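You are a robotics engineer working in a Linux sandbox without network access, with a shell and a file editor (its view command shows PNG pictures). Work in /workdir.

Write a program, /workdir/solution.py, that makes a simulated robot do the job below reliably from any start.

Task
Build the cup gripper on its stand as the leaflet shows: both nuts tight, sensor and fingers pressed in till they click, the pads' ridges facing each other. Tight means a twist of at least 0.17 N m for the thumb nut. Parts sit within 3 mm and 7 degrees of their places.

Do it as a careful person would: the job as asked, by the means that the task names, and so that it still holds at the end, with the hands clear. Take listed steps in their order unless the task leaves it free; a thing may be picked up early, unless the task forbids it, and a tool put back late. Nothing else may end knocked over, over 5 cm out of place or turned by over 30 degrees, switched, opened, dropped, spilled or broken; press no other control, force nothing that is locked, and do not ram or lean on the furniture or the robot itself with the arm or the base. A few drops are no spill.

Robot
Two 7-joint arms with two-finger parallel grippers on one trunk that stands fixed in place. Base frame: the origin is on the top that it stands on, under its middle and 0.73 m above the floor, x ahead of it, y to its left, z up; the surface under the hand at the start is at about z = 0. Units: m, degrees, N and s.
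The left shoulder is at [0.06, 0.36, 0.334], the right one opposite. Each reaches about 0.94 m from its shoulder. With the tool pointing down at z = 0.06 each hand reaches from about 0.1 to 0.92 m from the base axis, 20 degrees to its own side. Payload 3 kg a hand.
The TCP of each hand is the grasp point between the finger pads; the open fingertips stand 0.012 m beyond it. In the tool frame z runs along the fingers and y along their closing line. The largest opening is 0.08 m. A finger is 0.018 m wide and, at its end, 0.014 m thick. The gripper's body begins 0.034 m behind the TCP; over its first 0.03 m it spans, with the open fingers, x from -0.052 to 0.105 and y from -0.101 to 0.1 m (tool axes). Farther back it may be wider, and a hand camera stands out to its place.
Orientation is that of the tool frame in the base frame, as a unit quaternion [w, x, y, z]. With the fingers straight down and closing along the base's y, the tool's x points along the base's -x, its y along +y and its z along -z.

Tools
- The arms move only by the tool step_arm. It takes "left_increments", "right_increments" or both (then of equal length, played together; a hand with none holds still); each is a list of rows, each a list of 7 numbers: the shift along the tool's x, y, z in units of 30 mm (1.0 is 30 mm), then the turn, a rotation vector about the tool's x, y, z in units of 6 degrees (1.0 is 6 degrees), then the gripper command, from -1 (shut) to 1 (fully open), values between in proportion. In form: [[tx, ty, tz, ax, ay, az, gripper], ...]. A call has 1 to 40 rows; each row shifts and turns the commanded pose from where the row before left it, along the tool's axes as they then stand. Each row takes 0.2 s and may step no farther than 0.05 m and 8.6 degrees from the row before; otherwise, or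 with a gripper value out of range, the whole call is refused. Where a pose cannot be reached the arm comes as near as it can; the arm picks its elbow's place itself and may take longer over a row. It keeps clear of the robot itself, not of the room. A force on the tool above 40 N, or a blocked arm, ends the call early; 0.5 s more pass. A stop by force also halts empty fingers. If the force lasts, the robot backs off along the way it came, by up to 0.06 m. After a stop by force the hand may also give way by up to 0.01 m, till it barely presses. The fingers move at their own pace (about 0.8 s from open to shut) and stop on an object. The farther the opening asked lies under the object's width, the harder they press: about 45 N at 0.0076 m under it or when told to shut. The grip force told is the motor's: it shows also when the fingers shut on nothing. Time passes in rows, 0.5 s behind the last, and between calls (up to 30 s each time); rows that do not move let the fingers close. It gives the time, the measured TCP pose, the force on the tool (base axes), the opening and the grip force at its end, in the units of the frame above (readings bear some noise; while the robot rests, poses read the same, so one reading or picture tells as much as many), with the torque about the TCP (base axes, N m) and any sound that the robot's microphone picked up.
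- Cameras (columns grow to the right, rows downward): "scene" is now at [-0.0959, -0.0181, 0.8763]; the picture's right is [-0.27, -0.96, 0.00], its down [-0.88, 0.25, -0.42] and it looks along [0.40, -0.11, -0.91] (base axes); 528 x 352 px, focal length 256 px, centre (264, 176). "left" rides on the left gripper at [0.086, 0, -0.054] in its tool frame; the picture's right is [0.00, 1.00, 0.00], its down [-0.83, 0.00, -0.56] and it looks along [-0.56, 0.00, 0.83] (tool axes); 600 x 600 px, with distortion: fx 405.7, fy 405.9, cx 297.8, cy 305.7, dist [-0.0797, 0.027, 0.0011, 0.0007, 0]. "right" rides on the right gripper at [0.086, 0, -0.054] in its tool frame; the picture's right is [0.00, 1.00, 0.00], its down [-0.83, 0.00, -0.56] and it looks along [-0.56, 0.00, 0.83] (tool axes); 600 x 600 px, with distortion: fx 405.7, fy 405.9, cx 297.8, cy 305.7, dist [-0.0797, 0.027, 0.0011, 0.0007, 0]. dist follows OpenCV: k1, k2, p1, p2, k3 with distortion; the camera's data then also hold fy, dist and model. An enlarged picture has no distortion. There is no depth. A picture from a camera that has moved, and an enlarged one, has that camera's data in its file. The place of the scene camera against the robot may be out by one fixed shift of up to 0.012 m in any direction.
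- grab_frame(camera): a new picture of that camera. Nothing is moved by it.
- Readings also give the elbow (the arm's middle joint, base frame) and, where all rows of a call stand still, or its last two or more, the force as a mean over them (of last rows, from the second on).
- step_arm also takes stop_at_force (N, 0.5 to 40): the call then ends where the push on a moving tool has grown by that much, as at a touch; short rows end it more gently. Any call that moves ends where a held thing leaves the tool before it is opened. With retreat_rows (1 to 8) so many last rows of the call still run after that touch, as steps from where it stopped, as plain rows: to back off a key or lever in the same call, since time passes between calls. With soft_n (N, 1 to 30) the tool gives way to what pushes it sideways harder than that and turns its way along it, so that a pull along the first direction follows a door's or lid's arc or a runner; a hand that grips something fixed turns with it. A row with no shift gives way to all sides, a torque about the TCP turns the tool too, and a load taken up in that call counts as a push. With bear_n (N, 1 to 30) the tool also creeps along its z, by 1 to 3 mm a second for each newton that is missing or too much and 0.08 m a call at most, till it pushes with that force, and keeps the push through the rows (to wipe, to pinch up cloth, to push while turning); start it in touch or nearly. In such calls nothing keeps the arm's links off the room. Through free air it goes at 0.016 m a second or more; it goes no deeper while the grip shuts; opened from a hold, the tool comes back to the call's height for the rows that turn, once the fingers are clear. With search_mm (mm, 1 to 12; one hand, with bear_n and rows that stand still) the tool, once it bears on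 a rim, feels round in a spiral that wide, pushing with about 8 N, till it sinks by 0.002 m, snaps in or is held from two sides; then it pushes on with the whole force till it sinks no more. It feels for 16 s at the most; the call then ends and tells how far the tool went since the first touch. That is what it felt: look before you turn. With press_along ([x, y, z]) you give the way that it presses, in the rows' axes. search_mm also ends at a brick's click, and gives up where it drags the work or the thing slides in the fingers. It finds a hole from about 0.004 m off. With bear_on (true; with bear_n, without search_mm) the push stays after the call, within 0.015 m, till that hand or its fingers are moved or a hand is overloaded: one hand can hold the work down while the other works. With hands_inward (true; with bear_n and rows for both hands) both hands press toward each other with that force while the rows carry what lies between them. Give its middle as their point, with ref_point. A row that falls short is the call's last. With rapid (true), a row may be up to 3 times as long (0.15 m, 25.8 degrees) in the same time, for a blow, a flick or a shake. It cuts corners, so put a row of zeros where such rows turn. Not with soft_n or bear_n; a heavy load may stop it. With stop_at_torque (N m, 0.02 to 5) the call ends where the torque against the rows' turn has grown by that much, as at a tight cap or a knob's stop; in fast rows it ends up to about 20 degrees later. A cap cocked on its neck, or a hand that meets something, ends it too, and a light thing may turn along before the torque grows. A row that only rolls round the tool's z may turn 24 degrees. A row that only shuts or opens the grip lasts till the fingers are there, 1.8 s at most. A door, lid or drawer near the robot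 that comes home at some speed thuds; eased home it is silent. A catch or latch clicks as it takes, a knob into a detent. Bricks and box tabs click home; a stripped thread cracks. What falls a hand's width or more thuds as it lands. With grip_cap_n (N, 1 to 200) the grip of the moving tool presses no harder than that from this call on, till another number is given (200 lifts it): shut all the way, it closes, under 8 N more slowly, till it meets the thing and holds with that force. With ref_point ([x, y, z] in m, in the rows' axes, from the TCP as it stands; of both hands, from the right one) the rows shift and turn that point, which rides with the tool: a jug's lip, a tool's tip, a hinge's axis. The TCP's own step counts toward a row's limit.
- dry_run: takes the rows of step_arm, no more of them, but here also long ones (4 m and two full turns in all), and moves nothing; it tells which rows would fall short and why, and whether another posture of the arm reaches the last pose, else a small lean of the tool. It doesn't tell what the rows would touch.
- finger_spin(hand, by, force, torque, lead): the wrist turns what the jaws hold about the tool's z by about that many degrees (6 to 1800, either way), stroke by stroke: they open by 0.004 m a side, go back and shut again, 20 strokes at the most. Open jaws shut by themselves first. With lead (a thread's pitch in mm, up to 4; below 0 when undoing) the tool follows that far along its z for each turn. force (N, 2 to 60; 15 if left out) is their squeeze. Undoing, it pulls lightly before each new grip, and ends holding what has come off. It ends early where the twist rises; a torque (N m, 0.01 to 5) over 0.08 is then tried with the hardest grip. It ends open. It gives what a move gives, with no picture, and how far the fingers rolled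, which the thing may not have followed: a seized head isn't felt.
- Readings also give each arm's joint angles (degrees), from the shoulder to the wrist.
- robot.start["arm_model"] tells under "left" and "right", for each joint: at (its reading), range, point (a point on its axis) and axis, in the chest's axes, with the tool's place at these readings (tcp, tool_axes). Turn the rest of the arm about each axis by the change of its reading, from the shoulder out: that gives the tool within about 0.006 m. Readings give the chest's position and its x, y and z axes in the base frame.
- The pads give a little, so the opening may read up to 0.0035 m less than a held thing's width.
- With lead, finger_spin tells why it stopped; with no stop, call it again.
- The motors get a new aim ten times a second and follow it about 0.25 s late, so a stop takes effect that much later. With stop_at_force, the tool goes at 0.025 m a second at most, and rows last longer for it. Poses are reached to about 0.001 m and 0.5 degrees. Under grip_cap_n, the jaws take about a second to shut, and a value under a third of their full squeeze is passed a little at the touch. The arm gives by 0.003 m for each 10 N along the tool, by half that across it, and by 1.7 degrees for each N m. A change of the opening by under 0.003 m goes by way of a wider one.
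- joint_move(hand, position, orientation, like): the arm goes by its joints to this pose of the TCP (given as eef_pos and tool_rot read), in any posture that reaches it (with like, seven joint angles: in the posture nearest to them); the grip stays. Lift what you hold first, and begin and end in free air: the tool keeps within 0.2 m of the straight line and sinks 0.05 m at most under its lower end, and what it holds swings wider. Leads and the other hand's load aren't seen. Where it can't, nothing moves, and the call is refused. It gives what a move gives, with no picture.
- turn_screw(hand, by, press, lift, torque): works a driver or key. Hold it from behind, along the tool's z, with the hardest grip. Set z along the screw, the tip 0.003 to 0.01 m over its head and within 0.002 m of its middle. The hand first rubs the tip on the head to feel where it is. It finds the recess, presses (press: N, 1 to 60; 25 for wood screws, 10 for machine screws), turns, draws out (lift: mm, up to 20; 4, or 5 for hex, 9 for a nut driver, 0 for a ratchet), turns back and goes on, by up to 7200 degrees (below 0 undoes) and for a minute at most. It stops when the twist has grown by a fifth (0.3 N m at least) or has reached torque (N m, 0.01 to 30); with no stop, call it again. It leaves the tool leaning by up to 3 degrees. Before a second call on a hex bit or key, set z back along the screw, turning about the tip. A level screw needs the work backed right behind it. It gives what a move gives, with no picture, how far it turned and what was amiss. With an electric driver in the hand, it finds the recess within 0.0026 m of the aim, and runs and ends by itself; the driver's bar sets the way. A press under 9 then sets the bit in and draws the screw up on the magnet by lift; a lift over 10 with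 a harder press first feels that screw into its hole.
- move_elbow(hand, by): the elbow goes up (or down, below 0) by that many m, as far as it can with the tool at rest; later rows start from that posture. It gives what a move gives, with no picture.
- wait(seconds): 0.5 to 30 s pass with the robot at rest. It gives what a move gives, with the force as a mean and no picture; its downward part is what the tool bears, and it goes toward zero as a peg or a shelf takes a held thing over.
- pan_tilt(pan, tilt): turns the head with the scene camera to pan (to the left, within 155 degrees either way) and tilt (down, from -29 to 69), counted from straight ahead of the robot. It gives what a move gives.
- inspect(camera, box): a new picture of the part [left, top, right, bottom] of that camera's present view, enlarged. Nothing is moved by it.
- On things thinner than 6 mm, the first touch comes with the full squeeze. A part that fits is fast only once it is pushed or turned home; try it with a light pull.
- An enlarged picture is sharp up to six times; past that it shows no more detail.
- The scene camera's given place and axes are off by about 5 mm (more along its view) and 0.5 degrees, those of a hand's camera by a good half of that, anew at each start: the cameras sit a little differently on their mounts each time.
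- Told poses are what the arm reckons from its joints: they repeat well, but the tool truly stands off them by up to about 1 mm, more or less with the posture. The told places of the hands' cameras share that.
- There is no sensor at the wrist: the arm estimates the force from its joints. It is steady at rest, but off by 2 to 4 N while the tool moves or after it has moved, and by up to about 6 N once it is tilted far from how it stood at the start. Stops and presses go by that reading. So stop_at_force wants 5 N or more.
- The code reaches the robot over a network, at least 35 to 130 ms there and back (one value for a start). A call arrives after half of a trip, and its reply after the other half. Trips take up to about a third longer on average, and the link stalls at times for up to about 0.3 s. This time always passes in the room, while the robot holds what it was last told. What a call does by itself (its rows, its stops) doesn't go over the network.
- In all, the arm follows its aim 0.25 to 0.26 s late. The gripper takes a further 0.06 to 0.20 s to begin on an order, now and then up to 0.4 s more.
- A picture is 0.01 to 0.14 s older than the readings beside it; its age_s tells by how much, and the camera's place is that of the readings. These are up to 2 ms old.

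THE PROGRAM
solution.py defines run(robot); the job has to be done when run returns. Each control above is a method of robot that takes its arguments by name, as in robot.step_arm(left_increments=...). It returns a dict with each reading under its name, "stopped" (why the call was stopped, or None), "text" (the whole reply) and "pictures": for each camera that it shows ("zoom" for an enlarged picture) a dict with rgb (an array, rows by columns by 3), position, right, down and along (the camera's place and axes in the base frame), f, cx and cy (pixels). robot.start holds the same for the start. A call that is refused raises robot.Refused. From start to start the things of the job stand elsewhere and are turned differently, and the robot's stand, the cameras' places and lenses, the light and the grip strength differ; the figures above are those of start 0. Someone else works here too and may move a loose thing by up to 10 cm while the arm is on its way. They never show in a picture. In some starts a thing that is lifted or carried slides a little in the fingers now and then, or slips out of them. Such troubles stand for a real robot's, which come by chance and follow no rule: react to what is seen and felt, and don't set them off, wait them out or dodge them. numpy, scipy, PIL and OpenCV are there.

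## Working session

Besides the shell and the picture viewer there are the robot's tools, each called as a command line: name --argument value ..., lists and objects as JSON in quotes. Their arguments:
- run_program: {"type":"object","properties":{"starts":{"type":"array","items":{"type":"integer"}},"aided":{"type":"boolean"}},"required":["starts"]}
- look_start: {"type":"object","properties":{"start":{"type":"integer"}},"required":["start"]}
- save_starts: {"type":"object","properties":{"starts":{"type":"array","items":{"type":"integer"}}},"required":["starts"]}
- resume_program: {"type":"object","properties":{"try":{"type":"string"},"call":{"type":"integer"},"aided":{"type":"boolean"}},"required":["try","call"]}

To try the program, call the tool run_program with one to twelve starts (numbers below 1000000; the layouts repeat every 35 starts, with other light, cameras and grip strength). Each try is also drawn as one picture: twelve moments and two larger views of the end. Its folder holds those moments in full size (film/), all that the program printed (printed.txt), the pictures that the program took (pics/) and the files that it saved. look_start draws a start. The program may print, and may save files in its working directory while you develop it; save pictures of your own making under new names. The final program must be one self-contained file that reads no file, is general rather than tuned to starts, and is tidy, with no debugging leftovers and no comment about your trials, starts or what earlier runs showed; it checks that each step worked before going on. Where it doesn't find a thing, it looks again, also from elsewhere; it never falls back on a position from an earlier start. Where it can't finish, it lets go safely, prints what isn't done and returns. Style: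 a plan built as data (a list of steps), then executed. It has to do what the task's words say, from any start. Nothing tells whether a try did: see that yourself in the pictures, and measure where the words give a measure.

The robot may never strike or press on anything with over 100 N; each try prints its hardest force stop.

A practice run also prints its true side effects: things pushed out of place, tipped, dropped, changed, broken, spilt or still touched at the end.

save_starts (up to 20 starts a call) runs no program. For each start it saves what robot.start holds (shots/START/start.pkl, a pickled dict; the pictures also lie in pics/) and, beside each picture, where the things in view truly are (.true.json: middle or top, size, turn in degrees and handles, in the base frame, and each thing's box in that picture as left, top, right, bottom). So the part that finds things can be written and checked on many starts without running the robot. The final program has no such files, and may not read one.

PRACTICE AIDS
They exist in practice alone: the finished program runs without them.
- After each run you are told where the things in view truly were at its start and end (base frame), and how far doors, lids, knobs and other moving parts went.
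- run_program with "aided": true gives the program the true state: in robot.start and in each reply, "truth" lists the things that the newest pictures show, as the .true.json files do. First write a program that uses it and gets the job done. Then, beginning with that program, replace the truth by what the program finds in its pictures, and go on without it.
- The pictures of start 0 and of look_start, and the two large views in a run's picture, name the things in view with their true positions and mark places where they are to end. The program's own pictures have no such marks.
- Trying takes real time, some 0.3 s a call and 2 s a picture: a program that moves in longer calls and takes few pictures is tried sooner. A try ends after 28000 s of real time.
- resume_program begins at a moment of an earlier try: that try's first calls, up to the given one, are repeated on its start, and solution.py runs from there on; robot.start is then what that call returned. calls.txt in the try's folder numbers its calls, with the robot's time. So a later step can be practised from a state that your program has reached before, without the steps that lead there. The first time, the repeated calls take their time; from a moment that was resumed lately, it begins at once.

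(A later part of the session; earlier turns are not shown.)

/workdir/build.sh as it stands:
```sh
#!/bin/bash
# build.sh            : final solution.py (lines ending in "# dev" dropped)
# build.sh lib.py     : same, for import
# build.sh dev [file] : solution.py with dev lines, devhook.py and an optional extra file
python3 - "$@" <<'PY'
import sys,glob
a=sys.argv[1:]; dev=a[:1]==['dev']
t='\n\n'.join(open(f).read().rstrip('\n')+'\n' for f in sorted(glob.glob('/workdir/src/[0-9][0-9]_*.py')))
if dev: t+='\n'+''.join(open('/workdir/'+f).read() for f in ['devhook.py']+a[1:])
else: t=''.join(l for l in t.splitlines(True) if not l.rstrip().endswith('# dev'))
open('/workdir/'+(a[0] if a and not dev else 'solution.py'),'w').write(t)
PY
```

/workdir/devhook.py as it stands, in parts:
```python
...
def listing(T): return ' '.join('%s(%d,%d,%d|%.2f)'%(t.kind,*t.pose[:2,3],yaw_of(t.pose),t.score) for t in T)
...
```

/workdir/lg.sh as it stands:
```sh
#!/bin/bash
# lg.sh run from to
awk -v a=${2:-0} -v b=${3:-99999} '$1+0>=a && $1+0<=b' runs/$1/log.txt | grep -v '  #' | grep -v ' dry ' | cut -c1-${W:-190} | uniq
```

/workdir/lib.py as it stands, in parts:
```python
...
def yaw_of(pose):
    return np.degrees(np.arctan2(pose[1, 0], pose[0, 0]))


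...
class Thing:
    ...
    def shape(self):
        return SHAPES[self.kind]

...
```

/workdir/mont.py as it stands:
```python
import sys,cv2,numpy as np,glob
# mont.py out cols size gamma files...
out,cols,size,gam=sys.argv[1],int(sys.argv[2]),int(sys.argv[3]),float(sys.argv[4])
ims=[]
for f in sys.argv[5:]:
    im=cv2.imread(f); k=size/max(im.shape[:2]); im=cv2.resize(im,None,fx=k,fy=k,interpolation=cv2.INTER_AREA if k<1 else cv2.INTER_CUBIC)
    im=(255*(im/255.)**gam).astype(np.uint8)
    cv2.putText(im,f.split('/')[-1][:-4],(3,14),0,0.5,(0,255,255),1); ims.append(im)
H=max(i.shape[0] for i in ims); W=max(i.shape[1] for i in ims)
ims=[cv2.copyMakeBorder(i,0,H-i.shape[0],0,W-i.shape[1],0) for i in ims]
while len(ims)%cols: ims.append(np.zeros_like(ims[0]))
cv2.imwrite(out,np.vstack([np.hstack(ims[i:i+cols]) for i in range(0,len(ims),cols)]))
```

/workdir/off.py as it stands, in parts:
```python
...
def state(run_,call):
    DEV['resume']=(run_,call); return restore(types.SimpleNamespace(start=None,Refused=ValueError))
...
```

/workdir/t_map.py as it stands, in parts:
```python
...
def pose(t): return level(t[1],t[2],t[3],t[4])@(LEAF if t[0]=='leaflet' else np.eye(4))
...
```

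```bash
cd /workdir && cat off.py; ls runs/035_start408/state* ; ./lg.sh 035_start408 560 700 | cut -c1-200 | head -90
```

```text
# offline access to a checkpoint: b=state(run,call)
import os,types,pickle
os.chdir('/tmp'); src=open('/workdir/lib.py').read()+open('/workdir/devhook.py').read(); exec(src); os.chdir('/workdir')
def state(run_,call):
    DEV['resume']=(run_,call); return restore(types.SimpleNamespace(start=None,Refused=ValueError))
def shot(path):
    p,pose,things,sc=pickle.load(open(path,'rb')); p['rgb']=cv2.imdecode(p['jpg'],1)
    return View(p,pose),[Thing(k,P) for k,P in things],[(SHAPES[k] if k in SHAPES else TRUNK['left'] if k=='trunk' else jaws(round(-k)),P) for k,P in sc]
runs/035_start408/state111.pkl
runs/035_start408/state144.pkl
runs/035_start408/state149.pkl
runs/035_start408/state179.pkl
runs/035_start408/state184.pkl
runs/035_start408/state220.pkl
runs/035_start408/state225.pkl
runs/035_start408/state260.pkl
runs/035_start408/state265.pkl
runs/035_start408/state299.pkl
runs/035_start408/state304.pkl
runs/035_start408/state334.pkl
runs/035_start408/state339.pkl
runs/035_start408/state377.pkl
runs/035_start408/state409.pkl
runs/035_start408/state438.pkl
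runs/035_start408/state469.pkl
runs/035_start408/state474.pkl
runs/035_start408/state530.pkl
runs/035_start408/state578.pkl
runs/035_start408/state630.pkl
runs/035_start408/state659.pkl
runs/035_start408/state690.pkl
runs/035_start408/state695.pkl
runs/035_start408/state698.pkl
runs/035_start408/state722.pkl
runs/035_start408/state750.pkl
runs/035_start408/state774.pkl
runs/035_start408/state802.pkl
runs/035_start408/state826.pkl
runs/035_start408/state854.pkl
 578   close 0.86 [-0.44 -0.77  0.03  0.21  0.03  0.31] 0.83
 581   took shut [-0.15 -0.08  0.61 -0.02  0.11 -0.07] w 9.5 bias [ 0.03  0.01  0.    0.01 -0.01 -0.03] 0.83
 585   load [ 0.07 -0.02  0.12  0.    0.09  0.02] 0.83
 585   load [ 0.06 -0.03  0.13 -0.01  0.09  0.02] 0.84
 585   put slide(255,-111,120|0.60) [-0.38 -0.92 -0.   22.32] [217 -56 18 yaw 120 tilt -1]
 588   load [-0.01  0.    0.06  0.02 -0.01 -0.03] 0.85
 597 == checkpoint slide call 409
 597 grasp left slide(255,-111,120|0.60) [237 -122 25 yaw 30 tilt -12] 0 38.0 188
 615   close 0.54 [-0.05 -0.36  0.32 -0.29 -0.22 -0.05] 0.75
 618   took shut [ 1.07 -0.01 -0.52  0.01 -3.02  0.03] w 23.8 bias [-0.01  0.1   0.02  0.49  0.02  0.05] 0.45
 622   load [-0.06  0.03  0.04  0.08 -0.02 -0.03] 0.46
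 622   load [ 0.06  0.01 -0.    0.07 -0.05 -0.  ] 0.46
 622   put slide(230,-123,90|0.60) [0.05 0.   1.   0.63] [230 -124 29 yaw 0 tilt 57]
 627   load [-0.07 -0.    0.02 -0.12 -0.35  0.1 ] 0.46
 637 == checkpoint slide call 438
 637 grasp left slide(230,-123,90|0.60) [230 -124 25 yaw 90 tilt 0] 0 52.0 72
 656   close 0.8 [-0.14  0.07  0.36  0.    0.    0.03] 0.87
 659   took shut [ 0.12 -0.03 -0.02 -0.   -0.   -0.12] w 38.1 bias [ 0.15 -0.02 -0.11 -0.09 -0.05 -0.  ] 0.85
 663   load [ 0.04  0.02 -0.04  0.09  0.04 -0.01] 0.83
 663   fitting [ 50.   0.  88. 180.] 0.0 41
 671   load [ 0.06  0.03 -0.11  0.12  0.08 -0.05] 0.85
 675   load [-0.1   0.02 -0.02  0.04 -0.01 -0.03] 0.8
 675   sight rail [360.86 150.45  -0.38  90.03] off seat [-0.37 -0.39 -0.04] 0.69
 676    miss [-0.06  0.22  0.09]
 677   entered [-0.06  0.32  6.19] [ 1.6 -0.1 -1.1]
 679   lowered [ 0.04 -0.08  0.79] [ 1.2  1.4 -0.9]
 680 == checkpoint lowered call 469
 685   seat [-0.74  0.08  0.55 -0.02 -0.11  0.17] 0.73 stand [360.67 150.32  -0.19  89.98]
 685 == checkpoint stop call 474
 685 grasp left stop(423,588,48|0.90) [421 586 24 yaw -131 tilt 0] 0 34.0 55
 697   close 1.0 [-0.05 -0.1   0.03  0.    0.    0.16] 0.96
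 700   took shut [ 1.1   0.03  0.01  0.   -0.   -0.18] w 19.7 bias [-0.61  0.02  0.33  0.05  0.31 -0.03] 0.81
```

```bash
cd /workdir && cat src/75* src/80*
```

```text
# ---------------------------------------------------------------- building

TIGHT = 0.17
STROKE = 55.0
RUN_DOWN = 16
NUT_OPENING = 28.0
STAND_DOUBT = (0.6, 0.6, 0.25, 0.08, 0.08, 0.2)
TROUBLES = Setback, ValueError, cv2.error
NUDGES = [(0, 0), (0.9, 0), (-0.9, 0), (0, 0.9), (0, -0.9)]


class Builder(Handler):
    """Fits the parts and fastens them. `holds` tells by kind and side with which arm and pose a part was let go."""

    def __init__(self, robot, steps):
        super().__init__(robot, steps)
        self.holds = collections.defaultdict(dict)

    # ---- looking at the stand

    def refit_stand(self, arm, views):
        table = self.table
        runners = [thing.solid for thing in table.assembly if RUNS[thing.kind]]
        table.stand = fit([(view, screens + runners) for view, screens in views], table.firm, arm.stand, STAND_DOUBT)

    def sight_built(self, part, views):
        """The pose in the base frame at which a built part shows now, and how well."""
        table = self.table
        others = [thing.seen_from(table.stand).solid for thing in table.built if thing is not part]
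        expected = table.stand @ (part.seat if RUNS[part.kind] else part.pose)
        pose, score = fit_along([(view, screens + others) for view, screens in views], part.shape, expected,
                                (0.7, 0.7, 0, 0, 0, 0.7), RUNS[part.kind])
        trace("  sight", part.kind, describe(table.stand, 2), "off seat", offset(table.stand @ part.seat, pose)[[0, 1, 5]], round(score, 2))  # dev
        show("hover", views[-1][0], [Thing(part.kind, pose)], views[-1][1] + others)  # dev
        table.note_run(part, inv(table.stand) @ pose)
        return pose, score

    # ---- fitting

    def go_beside(self, arm, step, seat):
        """Takes the load to where the camera can look past it at the stand."""
        above = lifted(self.table.stand @ seat, step.entry + 30) @ inv(arm.load.pose)
        asides = [frame(way * self.table.stand[:3, 1]) @ above for way in (-step.aside, step.aside)]
        obstacles = self.table.obstacles(arm)
        for pose in sorted(asides, key=lambda pose: strain(arm, obstacles, pose)):
            with contextlib.suppress(NoWay):
                return self.travel(arm, pose, onward=above)
        return self.travel(arm, above)

    def aim_at(self, arm, step, seat):
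        """Brings the load over the seat. Gives the seat's pose as the camera shows it; None if the load has slid."""
        table, load, held = self.table, arm.load, arm.load.pose
        self.go_beside(arm, step, seat)
        self.check_load(arm)
        if not near(held, load.pose, 1.5, 3):
            return None
        views = [(arm.look(apply(table.stand, table.firm.corners)), arm.screens())]
        self.refit_stand(arm, views)
        show("aside", views[0][0], table.assembly, views[0][1])  # dev
        hover = lifted(table.stand @ seat, step.entry + 6) @ inv(load.pose)
        if not (arm.move(lifted(hover, 24), lifted(hover, 10)) and arm.move(hover, stride=4, stop_at_force=12)):
            raise Setback(f"the {step.kind} did not get over its seat")
        corners = np.vstack([apply(table.stand @ seat, load.shape.corners), load.seen_from(arm.pose).corners])
        view = arm.look(corners, 12)
        self.check_load(arm, view)
        if not near(held, load.pose, 1.5, 3):
            arm.move(lifted(hover, 24), stride=10)
            return None
        views.append((view, arm.screens()))
        self.refit_stand(arm, views)
        base = min((thing for thing in table.built if thing.kind == step.onto), key=lambda thing: gap(thing.seat, seat))
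        return self.sight_built(base, views)[0] @ inv(base.seat) @ seat

    def lower(self, arm, step, seat, drop):
        """Lowers the load into the seat, till it is `drop` above it. Tells whether it got there."""
        tool, enough = seat @ inv(arm.load.pose), drop + step.snap + 1.8
        arm.clicked = False
        if not arm.settle(lifted(tool, step.entry + 2)):
            return arm.clicked
        aim = lifted(arm.aim, -step.entry - 2)
        if arm.move(lifted(aim, max(step.entry - 5, drop + 0.3)), stride=1.5, stop_at_force=14):
            trace("  entered", arm.pose[:3, 3] - tool[:3, 3], arm.force)  # dev
            if step.entry - 5 > drop:
                arm.move(lifted(aim, drop + 0.3), stride=4 if step.entry > 25 else 1.5, stop_at_force=14)
        trace("  lowered", arm.pose[:3, 3] - tool[:3, 3], arm.force)  # dev
        if arm.still_holds() and arm.pose[2, 3] - tool[2, 3] > max(step.entry - 3, enough):
            arm.bear_down(10, search_mm=3)
            trace("  searched", arm.pose[:3, 3] - tool[:3, 3], arm.force)  # dev
        return arm.still_holds() and arm.pose[2, 3] - tool[2, 3] < enough

    def fit_load(self, arm, step):
        """Fits the load and lets go of it. Gives its seat, or None where it cannot be fitted as it is held."""
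        table, nudges = self.table, list(NUDGES)
        for _ in range(ATTEMPTS):
            fitting = best_fitting(arm, arm.load, step, table, table.obstacles(arm))
            if fitting is None or not nudges:
                break
            trace("  fitting", describe(fitting.seat), fitting.drop, round(fitting.cost))  # dev
            with contextlib.suppress(NoWay):
                seat = self.aim_at(arm, step, fitting.seat)
                if seat is None:
                    continue
                seat = frame((*table.stand[:2, :2] @ nudges.pop(0), 0)) @ seat
                if self.lower(arm, step, seat, fitting.drop):
                    checkpoint(self, "lowered", locals())  # dev
                    if step.fasten:
                        step.fasten(self, arm, seat)
                    self.holds[step.kind][fitting.seat[0, 3] > 0] = arm, arm.aim
                    self.let_go(arm)
                    return fitting.seat
                self.check_grip(arm)
                fail_fast("not lowered")  # dev
                if not arm.move(lifted(seat, step.entry + 15) @ inv(arm.load.pose), stride=5, stop_at_force=25):
                    raise Setback(f"the {step.kind} is stuck")
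        return None

    def verify(self, arm, step, seat):
        """Looks whether the part sits in its seat, if need be from other sides too, and if so counts it as built."""
        table, shape = self.table, SHAPES[step.kind]
        view = arm.look(apply(table.stand @ seat, shape.corners), 35)
        self.refit_stand(arm, [(view, arm.screens() + [(shape, table.stand @ seat)])])
        screens = arm.screens() + [thing.solid for thing in table.assembly]
        pose, score = fit_along([(view, screens)], shape, table.stand @ seat,
                                (1, 1, 0.7, 0.5, 0.5, 2 if LOOKS[step.kind].period > 90 else 0), RUNS[step.kind])
        trace("  seat", offset(table.stand @ seat, pose), round(score, 2), "stand", describe(table.stand, 2))  # dev
        show("seat", view, [Thing(step.kind, pose)], screens)  # dev
        if score > step.shows and is_seated(step.kind, table.stand @ seat, pose):
            table.add_built(step.kind, seat, inv(table.stand) @ pose)
        else:
            print(f"{step.name}: the {step.kind} does not show in its seat")
            fail_fast("not in seat")  # dev
            self.account_for(Thing(step.kind, table.stand @ seat), fastened=True)

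    # ---- fastening

    @staticmethod
    def stroke(arm, centre):
        """Grips the nut anew and turns it clockwise. Once it is tight, the fingers slip on it."""
        if arm.set_opening(NUT_OPENING) and arm.roll(centre, -STROKE) and arm.set_opening(0):
            if arm.width < NUT_OPENING - 9:
                raise Setback("the nut is not between the fingers")
            arm.roll(lifted(centre, -1), STROKE)

    def tighten(self, arm, centre):
        """Turns the nut till it takes a twist well above what is asked, and once more. Tells if it was slack."""
        for tried in range(6):
            self.stroke(arm, centre)
            if arm.set_opening(NUT_OPENING) and arm.roll(centre, 0) and arm.feels_twist(1.3 * TIGHT):
                self.stroke(arm, centre)
                arm.set_opening(NUT_OPENING)
                arm.roll(centre, 0)
                return tried > 0
        raise Setback("the nut does not get tight")

    def screw_down(self, arm, seat):
        centre = GRIPS["nut"][0].tool(Thing("nut", seat), yaw_of(inv(seat) @ arm.aim @ POINTING_DOWN), 0)
        arm.roll(arm.aim, STROKE)
        for _ in range(RUN_DOWN):
            self.stroke(arm, centre)
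        self.tighten(arm, centre)

    def come_back(self, arm, tool, opening):
        """Brings the open jaws round a part that they have fitted."""
        self.travel(arm, backed(tool, 50), opening)
        if not (arm.move(backed(tool, 30), stride=10) and arm.move(tool, stride=4, stop_at_force=12)):
            raise Setback("the fingers met something on the way to the stand")

    def retighten(self):
        """A nut that is turned down eases the other one, so they are tried by turns till one was not slack."""
        nuts = list(self.holds["nut"].values())

        def turn():
            arm, centre = nuts[0]
            self.come_back(arm, centre, NUT_OPENING + 4)
            nuts[:] = nuts[::-1] if self.tighten(arm, centre) else []
            arm.back_off()

        for _ in range(6):
            self.attempt("checking the nuts", turn)
            if not nuts:
                return
        raise Setback("the nuts do not both stay tight")

    def press_home(self, arm, _):
        arm.bear_down(8)
        self.check_grip(arm)

    def click_home(self, arm, _):
        for force in (10, 18, 28):
            if not arm.clicked:
                self.check_grip(arm)
                arm.bear_down(force)
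        if not arm.clicked:
            raise Setback(f"the {arm.load.kind} did not click")

    # ---- setting the slides

    def pad_runs(self):
        """Looks across the rail. Gives, by side, how far each pad stands off its place along it."""
        table, arm = self.table, self.active or self.arms[0]
        across = wrap(yaw_of(table.stand) + 90 - arm.chain.bearing(table.stand), 180)
        for turn, tilt in itertools.product((0, -25, 25), (10, 30)):
            with contextlib.suppress(NoWay):
                self.travel(arm, arm.vantage(apply(table.stand, (0, 0, 140)), across + turn, tilt, 230), FULL_OPENING)
                views = [(arm.look(np.vstack([thing.corners for thing in table.assembly])), arm.screens())]
                self.refit_stand(arm, views)
                pads = [thing for thing in table.built if thing.kind == "pad"]
                if all(self.sight_built(pad, views)[1] > 0.4 for pad in pads):
                    return {pad.seat[0, 3] > 0: pad.pose[0, 3] - pad.seat[0, 3] for pad in pads}
        raise Setback("the pads do not show on the fingers")

    def shift_pad(self, side, distance):
        """Takes hold of a pad and moves it along the rail, with its finger and its slide."""
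        (arm, tool), opening = self.holds["pad"][side], GRIPS["pad"][0].width + 10
        self.come_back(arm, tool, opening)
        arm.set_opening(0)
        arm.move(frame(distance * self.table.stand[:3, 0]) @ arm.aim, stride=1, stop_at_force=15)
        trace("  shifted", round(distance, 1), (inv(self.table.stand) @ arm.pose - inv(self.table.stand) @ tool)[:3, 3], arm.force)  # dev
        arm.set_opening(opening)
        arm.back_off()

    def set_slides(self):
        """The work may have made a slide creep along the rail. If so, it is put back."""
        for allowed in (1.3, 1.3, 1.5, 1.7, 2.0, 2.3):
            checkpoint(self, "slides")  # dev
            side, creep = max(self.pad_runs().items(), key=lambda item: abs(item[1]))
            if abs(creep) < allowed:
                return
            self.attempt("setting the slides", lambda: self.shift_pad(side, -creep))
        raise Setback("a slide does not stay in its place")

    # ---- setbacks

    def account_for(self, stray, fastened=False):
        """Looks for a stray part. It counts as built if it sits in its seat as it should, and else as loose."""
        table, step = self.table, self.table.steps[stray.kind]
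        part = self.track_down(stray)
        if part is None:
            return
        pose, period = inv(table.stand) @ part.pose, LOOKS[part.kind].period
        for seat in table.open_seats(step) if fastened or not step.fasten else ():
            yaw = yaw_of(inv(seat) @ pose)
            seat = seat @ level(yaw=min(step.turns, key=lambda turn: abs(wrap(turn - yaw))) if period > 90 else yaw)
            if is_seated(part.kind, seat, pose):
                table.add_built(part.kind, seat, pose)
                return
        table.merge([part], table.loose)

    def recover(self, stray):
        """Brings the working hand into free air after a setback, and looks for a part that has gone astray."""
        arm = self.active
        low = arm is not None and arm.aim[2, 3] < 200
        if arm and arm.load:
            if not arm.still_holds() or low and not arm.move(lifted(arm.aim, 45), stride=5, stop_at_force=20):
                stray = arm.load.seen_from(arm.pose)
                self.let_go(arm)
        elif low:
            arm.set_opening(max(arm.opening, arm.width + RELEASE * (arm.opening == 0)))
            here, behind = (self.table.obstacles(arm).hand_room(backed(arm.aim, way), arm.width) for way in (0, 50))
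            if behind >= min(here, 0):
                arm.back_off()
        if stray:
            self.account_for(stray)

    def attempt(self, name, action):
        """Does the action; after a setback, or a picture that could not be made sense of, gets ready for a new try."""
        try:
            action()
        except TROUBLES as trouble:
            print(f"{name}: {trouble}")
            fail_fast(trouble)  # dev
            with contextlib.suppress(*TROUBLES):
                self.recover(getattr(trouble, "stray", None))

    # ---- the steps of the plan

    def hand_with(self, choose):
        """The arm that holds a part; if none does, one is picked first."""
        return self.active if self.active and self.active.load else self.pick(choose)

    def advance(self, step):
        """Fetches a part of the step and fits it; or else moves it, or what is in its way, to a better place.

        Parts that cannot be taken as they seem to lie are forgotten, so that they are sought anew."""
        def choose():
            parts = self.table.of_kind(step.kind)[:self.table.expected[step.kind]]
            return (self.useful_grasp(parts) or self.any_grasp(parts)
                    or next(filter(None, map(self.clearing_grasp, parts)), None))

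        try:
            arm = self.hand_with(choose)
        except NoWay:
            self.table.loose = [thing for thing in self.table.loose if thing.kind != step.kind]
            raise
        stage = self.stage(arm.load)
        seat = self.fit_load(arm, stage) if stage.kind == step.kind else None
        if seat is None:
            self.put_down(arm)
        elif stage is step:
            self.verify(arm, step, seat)
        else:
            self.table.loose.append(Thing(step.kind, self.table.stand @ seat, EXAMINED))

    def add_parts(self, step):
        table, searches = self.table, [LOOKOUTS, MORE_LOOKOUTS] * 3
        for arm in self.arms:
            arm.shunned.clear()
        for _ in range(ATTEMPTS * len(step.seats)):
            if not table.open_seats(step):
                return
            checkpoint(self, step.kind)  # dev
            if table.of_kind(step.kind) or self.active and self.active.load:
                self.attempt(step.name, lambda: self.advance(step))
            elif searches:
                self.attempt(step.name, lambda: self.search_table([step.kind], searches.pop(0)))
            else:
                raise Setback(f"no {step.kind} is to be seen")
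        if table.open_seats(step):
            raise Setback("it did not work in many attempts")

    def will_be_shut_in(self, part):
        """Whether the part gets harder to take once the parts before it are on the stand."""
        table = self.table
        earlier = list(itertools.takewhile(lambda kind: kind != part.kind, table.steps))
        more = [Thing(kind, table.stand @ seat) for kind in earlier for seat in table.open_seats(table.steps[kind])]
        gone = [thing for thing in table.loose if thing.kind in earlier]
        tier = next((tier for tier in TIERS if self.any_grasp([part], [tier], gone)), None)
        return tier is not None and not self.any_grasp([part], [tier], gone, more)

    def make_room(self):
        """Moves parts that lie close to the stand away while they can still be reached."""
        table = self.table

        def choose():
            return self.any_grasp([thing for thing in table.loose if thing.kind in GRIPS and thing.kind != "finger"
                                   and gap(thing.pose, table.stand) < 190 and self.will_be_shut_in(thing)])

        for _ in range(ATTEMPTS):
            if not (self.active and self.active.load or choose()):
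                return
            checkpoint(self, "room")  # dev
            self.attempt("making room", lambda: self.put_down(self.hand_with(choose)))

    def withdraw(self):
        """Leaves what is still held on the table, and takes the hand away."""
        for _ in range(3):
            if self.active and self.active.load:
                self.attempt("letting go", lambda: self.put_down(self.active))
        for _ in range(2):
            self.attempt("withdrawing", self.park)
# -------------------------------------------------------------------- plan

@dataclass(frozen=True)
class Step:
    """One picture of the leaflet.

    seats:  where its parts go, in the stand's frame (x along the rods)
    onto:   the part that guides them in
    entry:  how far above its seat a part meets that guide
    drop:   how far it may slide down by itself, where the hand cannot follow
    snap:   the last bit of the way, which takes `fasten`
    turns:  the turns in the seat that make no difference
    lean:   how far from upright the hand may be
    aside:  how far to the side the part is held to look past it
    shows:  the least share of its edges that a picture of the seated part bears out
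    rolls:  the turns of the hand that must be within reach
    via:    where a part that lies on its side is stood up first"""
    name: str
    kind: str
    seats: list
    onto: str
    entry: float
    drop: float = 2
    snap: float = 0
    fasten: object = None
    turns: tuple = (0, 180)
    lean: float = 26
    aside: float = 55
    shows: float = 0.55
    rolls: tuple = ()
    via: object = None

    def carry_out(self, builder):
        builder.add_parts(self)


@dataclass(frozen=True)
class Chore:
    """Work between the pictures of the leaflet."""
    name: str
    carry_out: object


def pair(x, z):
    return [level(-x, 0, z), level(x, 0, z, 180)]


LOOSELY = Step("standing the sensor up in its hole", "sensor", [level(z=102.3)], "cover", entry=6.7, drop=6, lean=50)
PLAN = [
    Chore("looking over the table", Builder.survey),
    Chore("making room round the stand", Builder.make_room),
    Step("adapter disc", "disc", [level(z=28)], "stand", entry=87, drop=50, lean=14),
    Step("light ring", "ring", [level(z=40)], "stand", entry=75, drop=38, lean=14),
    Step("motor block", "motor", [level(z=50)], "stand", entry=65, drop=12),
    Chore("making room under the rail", Builder.make_room),
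    Step("rail housing", "rail", [level(z=80)], "stand", entry=35, aside=85, shows=0.3),
    Step("pinion", "pinion", [level(z=88)], "motor", entry=10, drop=8, lean=14, shows=0.35),
    Step("toothed slides", "slide", pair(50, 88), "rail", entry=11, turns=(0,)),
    Step("end stops", "stop", pair(72.5, 88), "rail", entry=11),
    Step("cover plate", "cover", [level(z=99)], "stand", entry=16, aside=75),
    Step("thumb nuts", "nut", pair(ROD, 109), "stand", entry=6, snap=3.6, lean=3,
         fasten=Builder.screw_down, rolls=(-STROKE, STROKE)),
    Chore("checking the nuts", Builder.retighten),
    Step("cup sensor", "sensor", [level(z=100.5)], "cover", entry=8.5, snap=2, lean=40,
         fasten=Builder.click_home, via=LOOSELY),
    Step("fingers", "finger", pair(50, 95.7), "slide", entry=15, snap=2, lean=47, fasten=Builder.click_home),
    Step("cup pads", "pad", pair(50, 137.5), "finger", entry=30, snap=3, turns=(0,), fasten=Builder.press_home),
    Chore("setting the slides", Builder.set_slides),
]


def run(robot):
    builder = Builder(robot, [step for step in PLAN if isinstance(step, Step)])
    builder = resumed(robot) or builder  # dev
    for done, step in enumerate(PLAN):
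        if done < DEV["step"]: continue  # dev
        DEV["step"] = done  # dev
        try:
            step.carry_out(builder)
        except (*TROUBLES, robot.Refused) as trouble:
            fail_fast(trouble)  # dev
            print(f"Stopped at {step.name}: {trouble}. Not done: {', '.join(rest.name for rest in PLAN[done:])}.")
            break
    else:
        print("The cup gripper is built.")
    builder.withdraw()
```

```bash
cd /workdir && cat src/70* ; cat lg.sh; ./lg.sh 035_start408 700 1100 | cut -c1-220 | head -70
```

```text
# ----------------------------------------------------- getting about, looking

WHOLE = (0, 0, 600, 600)
QUARTERS = [(x, y, x + 340, y + 340) for y in (0, 200) for x in (0, 260)]
HALVES = [(0, 90, 350, 440), (250, 90, 600, 440)]
LOOKOUTS = [((310, 110, 400, 0, 34), QUARTERS), ((400, 120, 380, 0, 12), HALVES),
            ((430, 420, 380, 0, 12), HALVES), ((350, 430, 400, 0, 34), QUARTERS)]
MORE_LOOKOUTS = [((300, 100, 300, -90, 20), QUARTERS), ((480, 180, 320, -70, 20), QUARTERS),
                 ((520, 380, 320, 0, 20), QUARTERS), ((360, 440, 300, 60, 20), QUARTERS)]
CALIBRATION = [(-170, 0, 20), (-85, 15, -20), (0, 30, -50), (0, 0, -10), (85, 0, 10)]


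class Surveyor:
    """Moves the hands about, one at a time, and keeps the knowledge of the table up to date.

    `blanks` holds the lines of sight along which a kind of part was sought in vain."""

    def __init__(self, robot, steps):
        self.robot, self.table = robot, Table(steps)
        self.arms, self.active = [Arm(robot, name) for name in ("left", "right")], None
        self.blanks = collections.defaultdict(list)

    def way(self, arm, goal, opening, onward):
        paths = itertools.islice(routes(arm, goal, self.table.obstacles(arm), max(arm.width, opening or 0)), 4)
        return next((path for path in paths if arm.can_follow(path + line(goal, onward))), None)

    def travel(self, arm, goal, opening=None, onward=None):
        """Takes the hand to the goal, if it can also go straight on from there to the `onward` pose."""
        if self.active not in (None, arm):
            self.park()
        onward = goal if onward is None else onward
        path = self.way(arm, goal, opening, onward)
        if path is None and self.way(arm, arm.parking, None, arm.parking) is None:
            trace("  break out", arm.name, describe(arm.aim), arm.joints)  # dev
            arm.break_out()
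            path = self.way(arm, goal, opening, onward)
        if path is None:
            arm.shunned.append(onward)
            raise NoWay(f"the {arm.name} hand has no way there")
        self.active, arm.opening = arm, opening or arm.opening
        if not arm.follow(path):
            raise Setback(f"the {arm.name} hand was stopped on its way")
        arm.straighten()

    def park(self):
        if self.active:
            self.travel(self.active, self.active.parking)
            self.active = None

    def look_round(self, arm, corners=WHOLE):
        view, screens = arm.picture(corners), self.table.screens(arm)
        self.table.take_in(view, screens)
        show("round", view, self.table.loose + [self.table.leaflet], arm.screens())  # dev
        view.cache.clear()
        return view

    def sweep(self, arm, lookouts):
        """Looks over the arm's side of the table. Gives the pictures, each with what hid things in it."""
        views = []
        for (x, y, z, yaw, tilt), tiles in lookouts:
            with contextlib.suppress(Setback):
                self.travel(arm, hand_pose(x, y * arm.side, z, yaw * arm.side, tilt), FULL_OPENING)
                views += [(self.look_round(arm, tile), arm.screens()) for tile in tiles]
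        return views

    def circle_round(self, point):
        """Brings a hand's camera to one side of the point after another, and yields its arm each time."""
        arms = sorted(self.arms, key=lambda arm: norm(point[:2] - arm.chain.base) - 150 * (arm is self.active))
        for tilt, arm, turn in itertools.product((0, 25), arms, (-30, -150, 85, 30, -90)):
            pose, obstacles = arm.vantage(point, turn, tilt, 290), self.table.obstacles(arm)
            if obstacles.hand_room(pose, FULL_OPENING) > 5 and strain(arm, obstacles, pose) < 60:
                with contextlib.suppress(NoWay):
                    self.travel(arm, pose, FULL_OPENING)
                    yield arm

    def examine(self, kind, sight):
        """Looks at a line of sight from three sides. Gives the part there or None, and what else may be the part."""
        table, views, leads = self.table, [], []
        for arm in itertools.islice(self.circle_round(0.8 * sight[0] + 0.2 * sight[1]), 3):
            views.append((arm.look(sight, SHAPES[kind].radius + 15), table.known(arm)))
            leads += suspects(arm.picture(WHOLE), kind, table.known(arm), table.bounds)
        if len(views) < 2:
            return None, leads
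        part = locate(views, kind, sight, table.berths(kind))
        trace("  located", listing([part]), part.pose[2], len(views), sight.ravel(), len(leads))  # dev
        for view, screens in views: show("locate", view, [part], screens)  # dev
        if part.score < LIKELY or not table.can_rest(part):
            return None, leads
        centred = norm(np.linspace(*sight, 30) - part.middle, axis=1).min() < 30
        if part.score < (SURE if centred else 0.6):
            return None, leads + [(3, plumb_line(part))]
        return Thing(kind, part.pose, EXAMINED), leads

    def follow_up(self, kind, leads):
        """Examines one lead after another, the best-attested first. Gives the part, or None."""
        def promise(sight):
            return (sum(worth for worth, other in leads if cross(sight, other))
                    * 0.3 ** sum(cross(sight, blank) for blank in self.blanks[kind]))

        for _ in range(5):
            if not leads:
                break
            sight = max((sight for _, sight in leads), key=promise)
            part, more = self.examine(kind, sight)
            if part:
                return part
            self.blanks[kind].append(sight)
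            leads = [lead for lead in leads + more if not cross(lead[1], sight)]
        return None

    def track_down(self, stray):
        """Looks for a part at and round the place where it was last. Gives it as it lies now, or None."""
        self.blanks[stray.kind].clear()
        return self.follow_up(stray.kind, [(1, plumb_line(stray))])

    def search_table(self, kinds, lookouts):
        """Looks over the table again for parts that are missing, also for any that do not lie flat on it."""
        table, leads = self.table, collections.defaultdict(list)

        def missing():
            return [kind for kind in kinds if not table.all_found(kind)]

        for arm in sorted(self.arms, key=lambda arm: arm is not self.active):
            for view, screens in self.sweep(arm, lookouts) if missing() else ():
                for kind in missing():
                    leads[kind] += suspects(view, kind, screens + table.known(arm), table.bounds)
        for kind in missing():
            part = self.follow_up(kind, leads[kind])
            table.merge([part] if part else [], table.loose)

    def overlook(self):
        """Finds the leaflet, the stand and the notebook roughly, with the head's camera."""
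        table = self.table
        screens = [(TRUNK["left"], np.eye(4))] + [link for arm in self.arms for link in arm.chain.links(arm.joints)]
        for pan in (0, -20, 20):
            self.robot.pan_tilt(pan=pan, tilt=65)
            self.robot.wait(seconds=0.5)
            picture = self.robot.grab_frame(camera="scene")["pictures"]["scene"]
            whole = View(picture, camera_frame(picture))
            table.leaflet, stands = detect_leaflet(whole, screens), []
            for middle in np.array([(350, 0, 0), (560, 400, 0), (560, -400, 0)]):
                half = 250 * whole.scale(middle) * whole.size / whole.size[0]
                pixel = np.clip(whole.project(middle), half, whole.size - half)
                corners = [int(round(corner)) for corner in (*(pixel - half), *(pixel + half))]
                picture = self.robot.inspect(camera="scene", box=corners)["pictures"]["zoom"]
                view = View(picture, camera_frame(picture))
                stands += detect(view, "stand", screens + [table.leaflet.solid], table.bounds)
                table.take_in(view, screens + [table.leaflet.solid], {"notebook"})
            stands = [stand for stand in stands if stand.score > 0.3]
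            if stands and table.leaflet.score > 0.35:
                table.stand = upright(max(stands, key=lambda stand: stand.score).pose)
                return
        raise Setback("the stand and the leaflet are not to be seen")

    def sight_stand(self, arm, reach):
        """The stand's pose as the hand's camera shows it, and the weights of its six freedoms."""
        shape, screens = SHAPES["stand"], arm.screens()
        view = arm.look(apply(self.table.stand, shape.corners), reach)
        poses = [self.table.stand @ level(yaw=yaw) for yaw in np.arange(-4, 4.1, 1.0)]
        guesses = [fit([(view, screens)], shape, pose, (9, 9, 6, 1, 1, 3), (4, 3, 2, 1.5, 1, 0.7, 0.5, 0.35, 0.35))
                   for _, pose in search(view, shape, poses, FLAT, reach, 1.5, screens, 3)]
        pose = max(guesses, key=lambda guess: edge_score(view, shape, guess, screens), default=None)
        if pose is None or edge_score(view, shape, pose, screens) < 0.35:
            raise Setback("the stand does not show in the hand's camera")
        show("stand", view, [Thing("stand", pose)], screens)  # dev
        rows = 0.3 * edge_equations(view, shape, pose, screens, 0.35)[0]
        doubt = inv(rows.T @ rows) + np.diag([0.25, 0.25, 0.25, 0.07, 0.07, 0.07]) ** 2
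        return pose, np.linalg.cholesky(inv(doubt)).T

    def calibrate(self, arm):
        """Finds where the camera sits on the hand, from pictures of the stand taken from all round."""
        table, sightings = self.table, []
        for turn, tilt, back in CALIBRATION:
            spot = level(*table.stand[:2, 3], 0, arm.chain.bearing(table.stand) + turn)
            with contextlib.suppress(Setback):
                self.travel(arm, spot @ hand_pose(-back, 0, 190, 0, tilt), FULL_OPENING)
                pose, weights = self.sight_stand(arm, 16 if sightings else 36)
                camera, table.stand = arm.pose @ arm.mount, upright(pose)
                sightings.append((camera, inv(camera) @ pose, weights))
        if len(sightings) < 3:
            raise Setback(f"the {arm.name} camera could not be calibrated")

        def misses(values):
            stand, change = table.stand @ twist(values[6:]), twist(values[:6])
            found = [weights @ offset(stand, camera @ change @ seen) for camera, seen, weights in sightings]
            return np.concatenate(found + [values / (4, 4, 4, 0.4, 0.4, 0.4, 20, 20, 0.6, 0.05, 0.05, 9)])

        values = least_squares(misses, np.zeros(12), loss="soft_l1", f_scale=2).x
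        trace("cal", arm.name, len(sightings), values, round(np.sum(misses(values) ** 2), 1))  # dev
        arm.mount, table.stand = arm.mount @ twist(values[:6]), upright(table.stand @ twist(values[6:]))
        arm.stand = table.stand

    def survey(self):
        """Clears the head's view, calibrates both hand cameras, and finds what is on the table."""
        table = self.table
        for arm in self.arms:
            arm.move(lifted(arm.aim, max(0, arm.parking[2, 3] - arm.aim[2, 3])))
        for arm in self.arms * 2:
            if gap(arm.pose, arm.parking) > 20:
                arm.jump(arm.parking)
        if any(gap(arm.pose, arm.parking) > 20 for arm in self.arms):
            raise Setback("the arms could not be moved aside")
        self.overlook()
        views, from_head = [], table.stand
        for arm in self.arms:
            self.calibrate(arm)
            if not views:
                shift = frame(table.stand[:3, 3] - from_head[:3, 3])
                table.leaflet, table.loose = table.leaflet.seen_from(shift), [t.seen_from(shift) for t in table.loose]
            views += self.sweep(arm, LOOKOUTS)
        before = table.leaflet.pose  # dev
        table.leaflet.pose = fit(views, *table.leaflet.solid, (10, 1, 10, 0, 2, 0), (12, 8, 5, 3, 2, 2))
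        trace("leaflet", table.leaflet.pose[:2, 3], offset(before, table.leaflet.pose))  # dev
        trace("found", listing(table.loose))  # dev
        unseen = [kind for kind in table.steps if len(table.of_kind(kind)) < table.expected[kind]]
        self.search_table(unseen, MORE_LOOKOUTS)
        trace("missing", [kind for kind in table.steps if not table.all_found(kind)])  # dev
#!/bin/bash
# lg.sh run from to
awk -v a=${2:-0} -v b=${3:-99999} '$1+0>=a && $1+0<=b' runs/$1/log.txt | grep -v '  #' | grep -v ' dry ' | cut -c1-${W:-190} | uniq
 700   took shut [ 1.1   0.03  0.01  0.   -0.   -0.18] w 19.7 bias [-0.61  0.02  0.33  0.05  0.31 -0.03] 0.81
 704   load [ 0.15 -0.03 -0.16 -0.08  0.56  0.01] 0.91
 704   fitting [-72.   0.  88. 180.] 0.0 2
 707    EXTRA step_arm {'heard': 'thud'}
 707    stop left stopped in row 10 (left hand): the held thing left the tool; the commanded pose is now the measured one [284.77  84.95   3.38   0.05   0.6   22.59]
 707 SETBACK the left hand was stopped on its way
 731   located stop(471,371,59|0.11) [  0.68   0.71   0.19 127.83] 3 [500.37 362.84   0.   500.37 362.84 135.  ] 6
 757   located stop(469,505,56|0.94) [-0. -0.  1.  0.] 3 [475.37 508.94   0.   417.77 476.78 135.  ] 4
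 757 == checkpoint stop call 530
 757 grasp left stop(469,505,56|2.00) [471 508 24 yaw 56 tilt 0] 0 34.0 56
 771   close 1.0 [-0.13 -0.    0.21 -0.    0.    0.01] 0.09
 771 SETBACK the stop is not between the fingers
 793   located stop(417,602,46|0.46) [-0.   1.   0.  10.2] 3 [469.65 505.72   0.   469.65 505.72 135.  ] 3
 822   located stop(425,594,-132|0.94) [-0. -0.  1.  0.] 3 [430.9  597.12   0.   370.64 566.84 135.  ] 3
 822 == checkpoint stop call 578
 822 grasp left stop(425,594,-132|2.00) [426 596 24 yaw 47 tilt 0] 0 34.0 56
 836   close 1.0 [-0.2  -0.12 -0.4   0.   -0.   -0.1 ] 0.96
 839   took shut [ 0.16 -0.01  0.    0.   -0.    0.22] w 19.7 bias [ 0.48  0.01  0.17  0.08 -0.53 -0.  ] 0.87
 842   load [ 0.19  0.03 -0.08  0.02  0.    0.  ] 0.99
 842   fitting [-72.   0.  88.   0.] 0.0 2
 848    EXTRA step_arm {'heard': 'thud'}
 848 SETBACK the stop slipped out
 871   located stop(480,179,111|0.34) [0. 0. 1. 0.] 3 [415.16  77.47   0.   415.16  77.47 135.  ] 4
 889   located stop(535,123,59|0.71) [-0.  0.  1.  0.] 3 [535.76 111.15   0.   446.34 170.6  135.  ] 4
 889 == checkpoint stop call 630
 889 grasp left stop(483,176,-161|0.53) [480 175 26 yaw -161 tilt 12] 0 34.0 102
 909   close 0.99 [-0.13 -0.06 -0.15  0.   -0.    0.48] 0.95
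 911   took shut [-0.17 -0.23  0.01  0.    0.   -1.16] w 11.3 bias [ 0.01  0.39  0.29  0.46 -0.06  0.03] 0.91
 915   load [ 0.13 -0.03 -0.16  0.08 -0.2  -0.02] 0.96
 915   load [ 0.13 -0.03 -0.15  0.08 -0.22 -0.02] 0.98
 915   put stop(350,-60,-71|0.60) [-0. -0.  1.  0.] [349 -60 18 yaw -160 tilt 12]
 920   load [-0.14 -0.01  0.06  0.04 -0.01 -0.03] 0.97
 929 == checkpoint stop call 659
 929 grasp left stop(350,-60,-71|0.60) [350 -62 24 yaw -71 tilt 0] 0 34.0 59
 943   close 0.98 [-0.36  0.16 -0.65 -0.   -0.    0.03] 0.85
 945   took shut [-0.98 -0.07  0.01  0.   -0.    0.03] w 19.7 bias [ 0.67  0.02  0.39  0.02 -0.24  0.  ] 0.93
 949   load [ 0.19 -0.01 -0.11  0.02  0.22 -0.01] 0.99
 949   fitting [-72.   0.  88.   0.] 0.0 2
 952   load [ 0.24 -0.03 -0.15  0.01  0.38  0.  ] 0.99
 956   load [ 0.03 -0.02 -0.04  0.03 -0.11 -0.02] 0.89
 956   sight rail [360.94 150.46  -0.08  89.94] off seat [-0.52 -0.36 -0.18] 0.93
 958    miss [0.39 0.62 0.13]
 960   entered [0.29 0.22 6.03] [-2.1 -0.4  0.3]
 962   lowered [ 0.39 -0.08  0.73] [-1.1 -0.4  0.8]
 963 == checkpoint lowered call 690
 967   seat [ 1.01  0.06 -0.26 -0.03  0.05 -0.56] 0.94 stand [360.69 150.62  -0.06  90.02]
 967 == checkpoint stop call 695
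 967 SETBACK no way to take the part was found
 975 == checkpoint stop call 698
 996 == checkpoint stop call 722
 996 SETBACK no way to take the part was found
 996 == checkpoint stop call 722
1031 == checkpoint stop call 750
1031 SETBACK no way to take the part was found
1031 == checkpoint stop call 750
1060 == checkpoint stop call 774
1060 SETBACK no way to take the part was found
1060 == checkpoint stop call 774
1093 == checkpoint stop call 802
1093 SETBACK no way to take the part was found
1093 == checkpoint stop call 802
```

```bash
cd /workdir && export OMP_NUM_THREADS=1 && ./build.sh lib.py && cat > t408.py <<'E'
from off import *
import time
b=state('035_start408',722)
t=b.table
print(listing(t.loose)); print('leaflet',t.leaflet.pose[:2,3],yaw_of(t.leaflet.pose), t.leaflet.shape.low,t.leaflet.shape.high)
print('stand',t.stand[:2,3],yaw_of(t.stand))
for s in t.leaflet.shape.solids: print(type(s),vars(s) if hasattr(s,'__dict__') else s)
E
python t408.py 2>&1 | cut -c1-600 | head -30; cat src/20*
```

```text
cover(372,493,38|0.64) holder(474,-135,83|0.60) pad(471,-300,-39|0.77) pad(320,-205,86|0.68) sensor(305,49,0|0.68) finger(481,-73,81|0.57) notebook(655,618,102|0.31) nut(184,100,0|0.57) nut(522,109,0|0.53) finger(467,-196,82|0.40)
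leaflet [656.91 104.84] -0.8568119409698137 [ -96.    0. -210.] [ 96. 265. 210.]
stand [360.69 150.62] 90.02274531071944
<class 'off.Prism'> {'outline': array([[-96.,   0.],
       [ 96.,   0.],
       [  0., 265.]]), 'bottom': -210, 'top': 210, 'wall': (-210.0, 210.0), 'planes': array([[  0.  ,  -1.  ,   0.  ,   0.  ],
       [  0.94,   0.34,   0.  ,  90.26],
       [ -0.94,   0.34,   0.  ,  90.26],
       [  0.  ,   0.  ,   1.  , 210.  ],
       [  0.  ,   0.  ,  -1.  , 210.  ]]), 'corners': array([[ -96.,    0., -210.],
       [  96.,    0., -210.],
       [   0.,  265., -210.],
       [ -96.,    0.,  210.],
       [  96.,    0.,  210.],
       [   0.,  265.,  210.]])}
# ------------------------------------------------------------------- parts

EDGE_CONTRAST = 0.06
PLATE = 8.0
PEDESTAL = 28.0
ROD = 20.0
ROD_TIP = 115.0
THREAD_PITCH = 1.0


def rod_holes(radius, z):
    return [(circle(radius, x, corners=20), z) for x in (-ROD, ROD)]


def rounded(half_x, half_y, radius):
    arc = circle(radius, corners=16)
    return np.vstack([np.roll(arc, -4 * i, axis=0)[:5] + (sx * (half_x - radius), sy * (half_y - radius))
                      for i, (sx, sy) in enumerate(((1, 1), (-1, 1), (-1, -1), (1, -1)))])


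def teeth(count, outline, bottom, top):
    return [Prism(outline @ rotation((0, 0, 360 * i / count))[:2, :2], bottom, top) for i in range(count)]


SHAPES = dict(
    stand=Shape([box(69.7, 54.7, 0, PLATE, 0.9), Cylinder(24, PLATE, 20), Cylinder(31, 20, PEDESTAL, 0.8)]
                + [Cylinder(2.85, PEDESTAL, ROD_TIP, 1, x) for x in (-ROD, ROD)],
                [(circle(4.15, x, y, 16), 8.8) for x in (-58, 58) for y in (-43, 43)], 3),
    disc=Shape([Cylinder(29, 0.3, 11.7)], rod_holes(3.55, 11.7)),
    ring=Shape([Cylinder(29, 0.3, 9.8)], rod_holes(3.55, 9.8) + [(circle(11.05), 9.8)]),
    motor=Shape([Cylinder(29, 0.3, 29.8), Cylinder(3, 29.8, 48, 1)], rod_holes(3.5, 29.8)),
    rail=Shape([box(82, 26, 0, 8)] + [box(83, 3.1, 8, 19, 1.3, y=y) for y in (-22.9, 22.9)]
               + [box(2, 19.8, 8, 19, 1.3, x) for x in (-81, 81)] + [box(4.2, 8.1, 8, 18.1, x=x) for x in (-28.9, 28.9)]
               + [box(6.3, 4.6, 8, 19, 1.3, x, y) for x in (-72.7, 72.7) for y in (-15.2, 15.2)],
               rod_holes(3.5, 8) + [(circle(3.5, corners=20), 8)], 3),
    pinion=Shape([Cylinder(8.1, 0, 10, 0.4)] + teeth(16, rectangle(7.5, 9.1, -0.68, 0.68), 0.4, 9.5),
                 [(circle(3.2, corners=20), 9.2), (circle(4, corners=20), 10)], 1.5),
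    slide=Shape([box(12, 19.2, 0, 22, 1.5, chamfer=0.8), Prism(rectangle(12, 80.2, -19.2, -9.3), 0, 9.6, chamfer=0.3)],
                [(rectangle(-5.25, 5.25, -11.25, 11.25), 22)]),
    stop=Shape([box(6, 10.2, 0, 22, 0.1, chamfer=1.6)], spacing=1.5),
    cover=Shape([Prism(rounded(32, 26, 3), 0, 10)], rod_holes(3.7, 10) + [(circle(5, corners=20), 10)]),
    nut=Shape([Cylinder(7, 0, 4.4), Cylinder(11.55, 4.4, 16, 0.4, chamfer=1)],
              [(circle(3.7, corners=20), z) for z in (0, 16)], 1.5),
    sensor=Shape([Cylinder(4.3, 0, 7.5, chamfer=1), Cylinder(7, 7.5, 31, 1)], [(circle(4, corners=20), 31)], 1.5),
    finger=Shape([box(4, 10, 0, 14), box(6.9, 14, 14, 30, 0.5, chamfer=1), box(4, 11, 30, 72, 1.2)]),
    pad=Shape([box(8.5, 15.5, 0, 34, 0.5, chamfer=1),
               Prism([(8.5, 3), (15, 12.5), (15, 15.5), (8.5, 15.5)], 0, 34),
               Prism([(8.5, -3), (8.5, -15.5), (15, -15.5), (15, -12.5)], 0, 34)],
              [(rectangle(-4.7, 4.7, -11.7, 11.7), 0)], 1.5),
    holder=Shape([box(85, 28, 0, 12, 0.5)] + [box(8, 14.5, 12, 24, 0.8, x) for x in (-62, 62)]
                 + [Cylinder(8, 12, 18)], spacing=4),
    leaflet=Shape([Prism([(-96, 0), (96, 0), (0, 265)], -210, 210)], spacing=8),
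    notebook=Shape([box(77, 105, 0, 13)], spacing=6),
)
PAD_MOUTH = Shape([box(4.7, 11.7, -0.1, 0)], spacing=1.5)


def trunk(left_shoulder, right_shoulder):
    """The robot's mast and the feet and shoulders of its arms. A shoulder is slim on the side that its arm works on."""
    solids = [Prism(circle(60, -18, 0, 12), 0, 120), box(45, 26, 120, 600, x=-15)]
    for y, radius in ((360, left_shoulder), (-360, right_shoulder)):
        solids += [box(85, 98, 0, 60, x=-15, y=y), Prism(circle(76, 60, y, 12), 0, 190),
                   Prism(circle(radius, 60, y, 12), 190, 420)]
    return Shape(solids, spacing=12)


TRUNK = dict(left=trunk(80, 125), right=trunk(125, 80))
```

```bash
cd /workdir && ls runs/035_start408/ | grep -i 'o15[0-9]\|o16\|film' | head -30; python mont.py /tmp/m.png 3 500 1.0 runs/035_start408/o156_locate_stop.jpg runs/035_start408/o157_locate_stop.jpg runs/035_start408/o158_locate_stop.jpg
```

```text
film
film.png
o150_second_stop.jpg
o150_second_stop.pkl
o151_held_stop.jpg
o151_held_stop.pkl
o152_load_stop.jpg
o152_load_stop.pkl
o153_locate_stop.jpg
o153_locate_stop.pkl
o154_locate_stop.jpg
o154_locate_stop.pkl
o155_locate_stop.jpg
o155_locate_stop.pkl
o156_locate_stop.jpg
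o156_locate_stop.pkl
o157_locate_stop.jpg
o157_locate_stop.pkl
o158_locate_stop.jpg
o158_locate_stop.pkl
o159_round_.jpg
o160_first_stop.jpg
o160_first_stop.pkl
o161_second_stop.jpg
o161_second_stop.pkl
o162_held_stop.jpg
o162_held_stop.pkl
o163_load_stop.jpg
o163_load_stop.pkl
o164_load_stop.jpg
```

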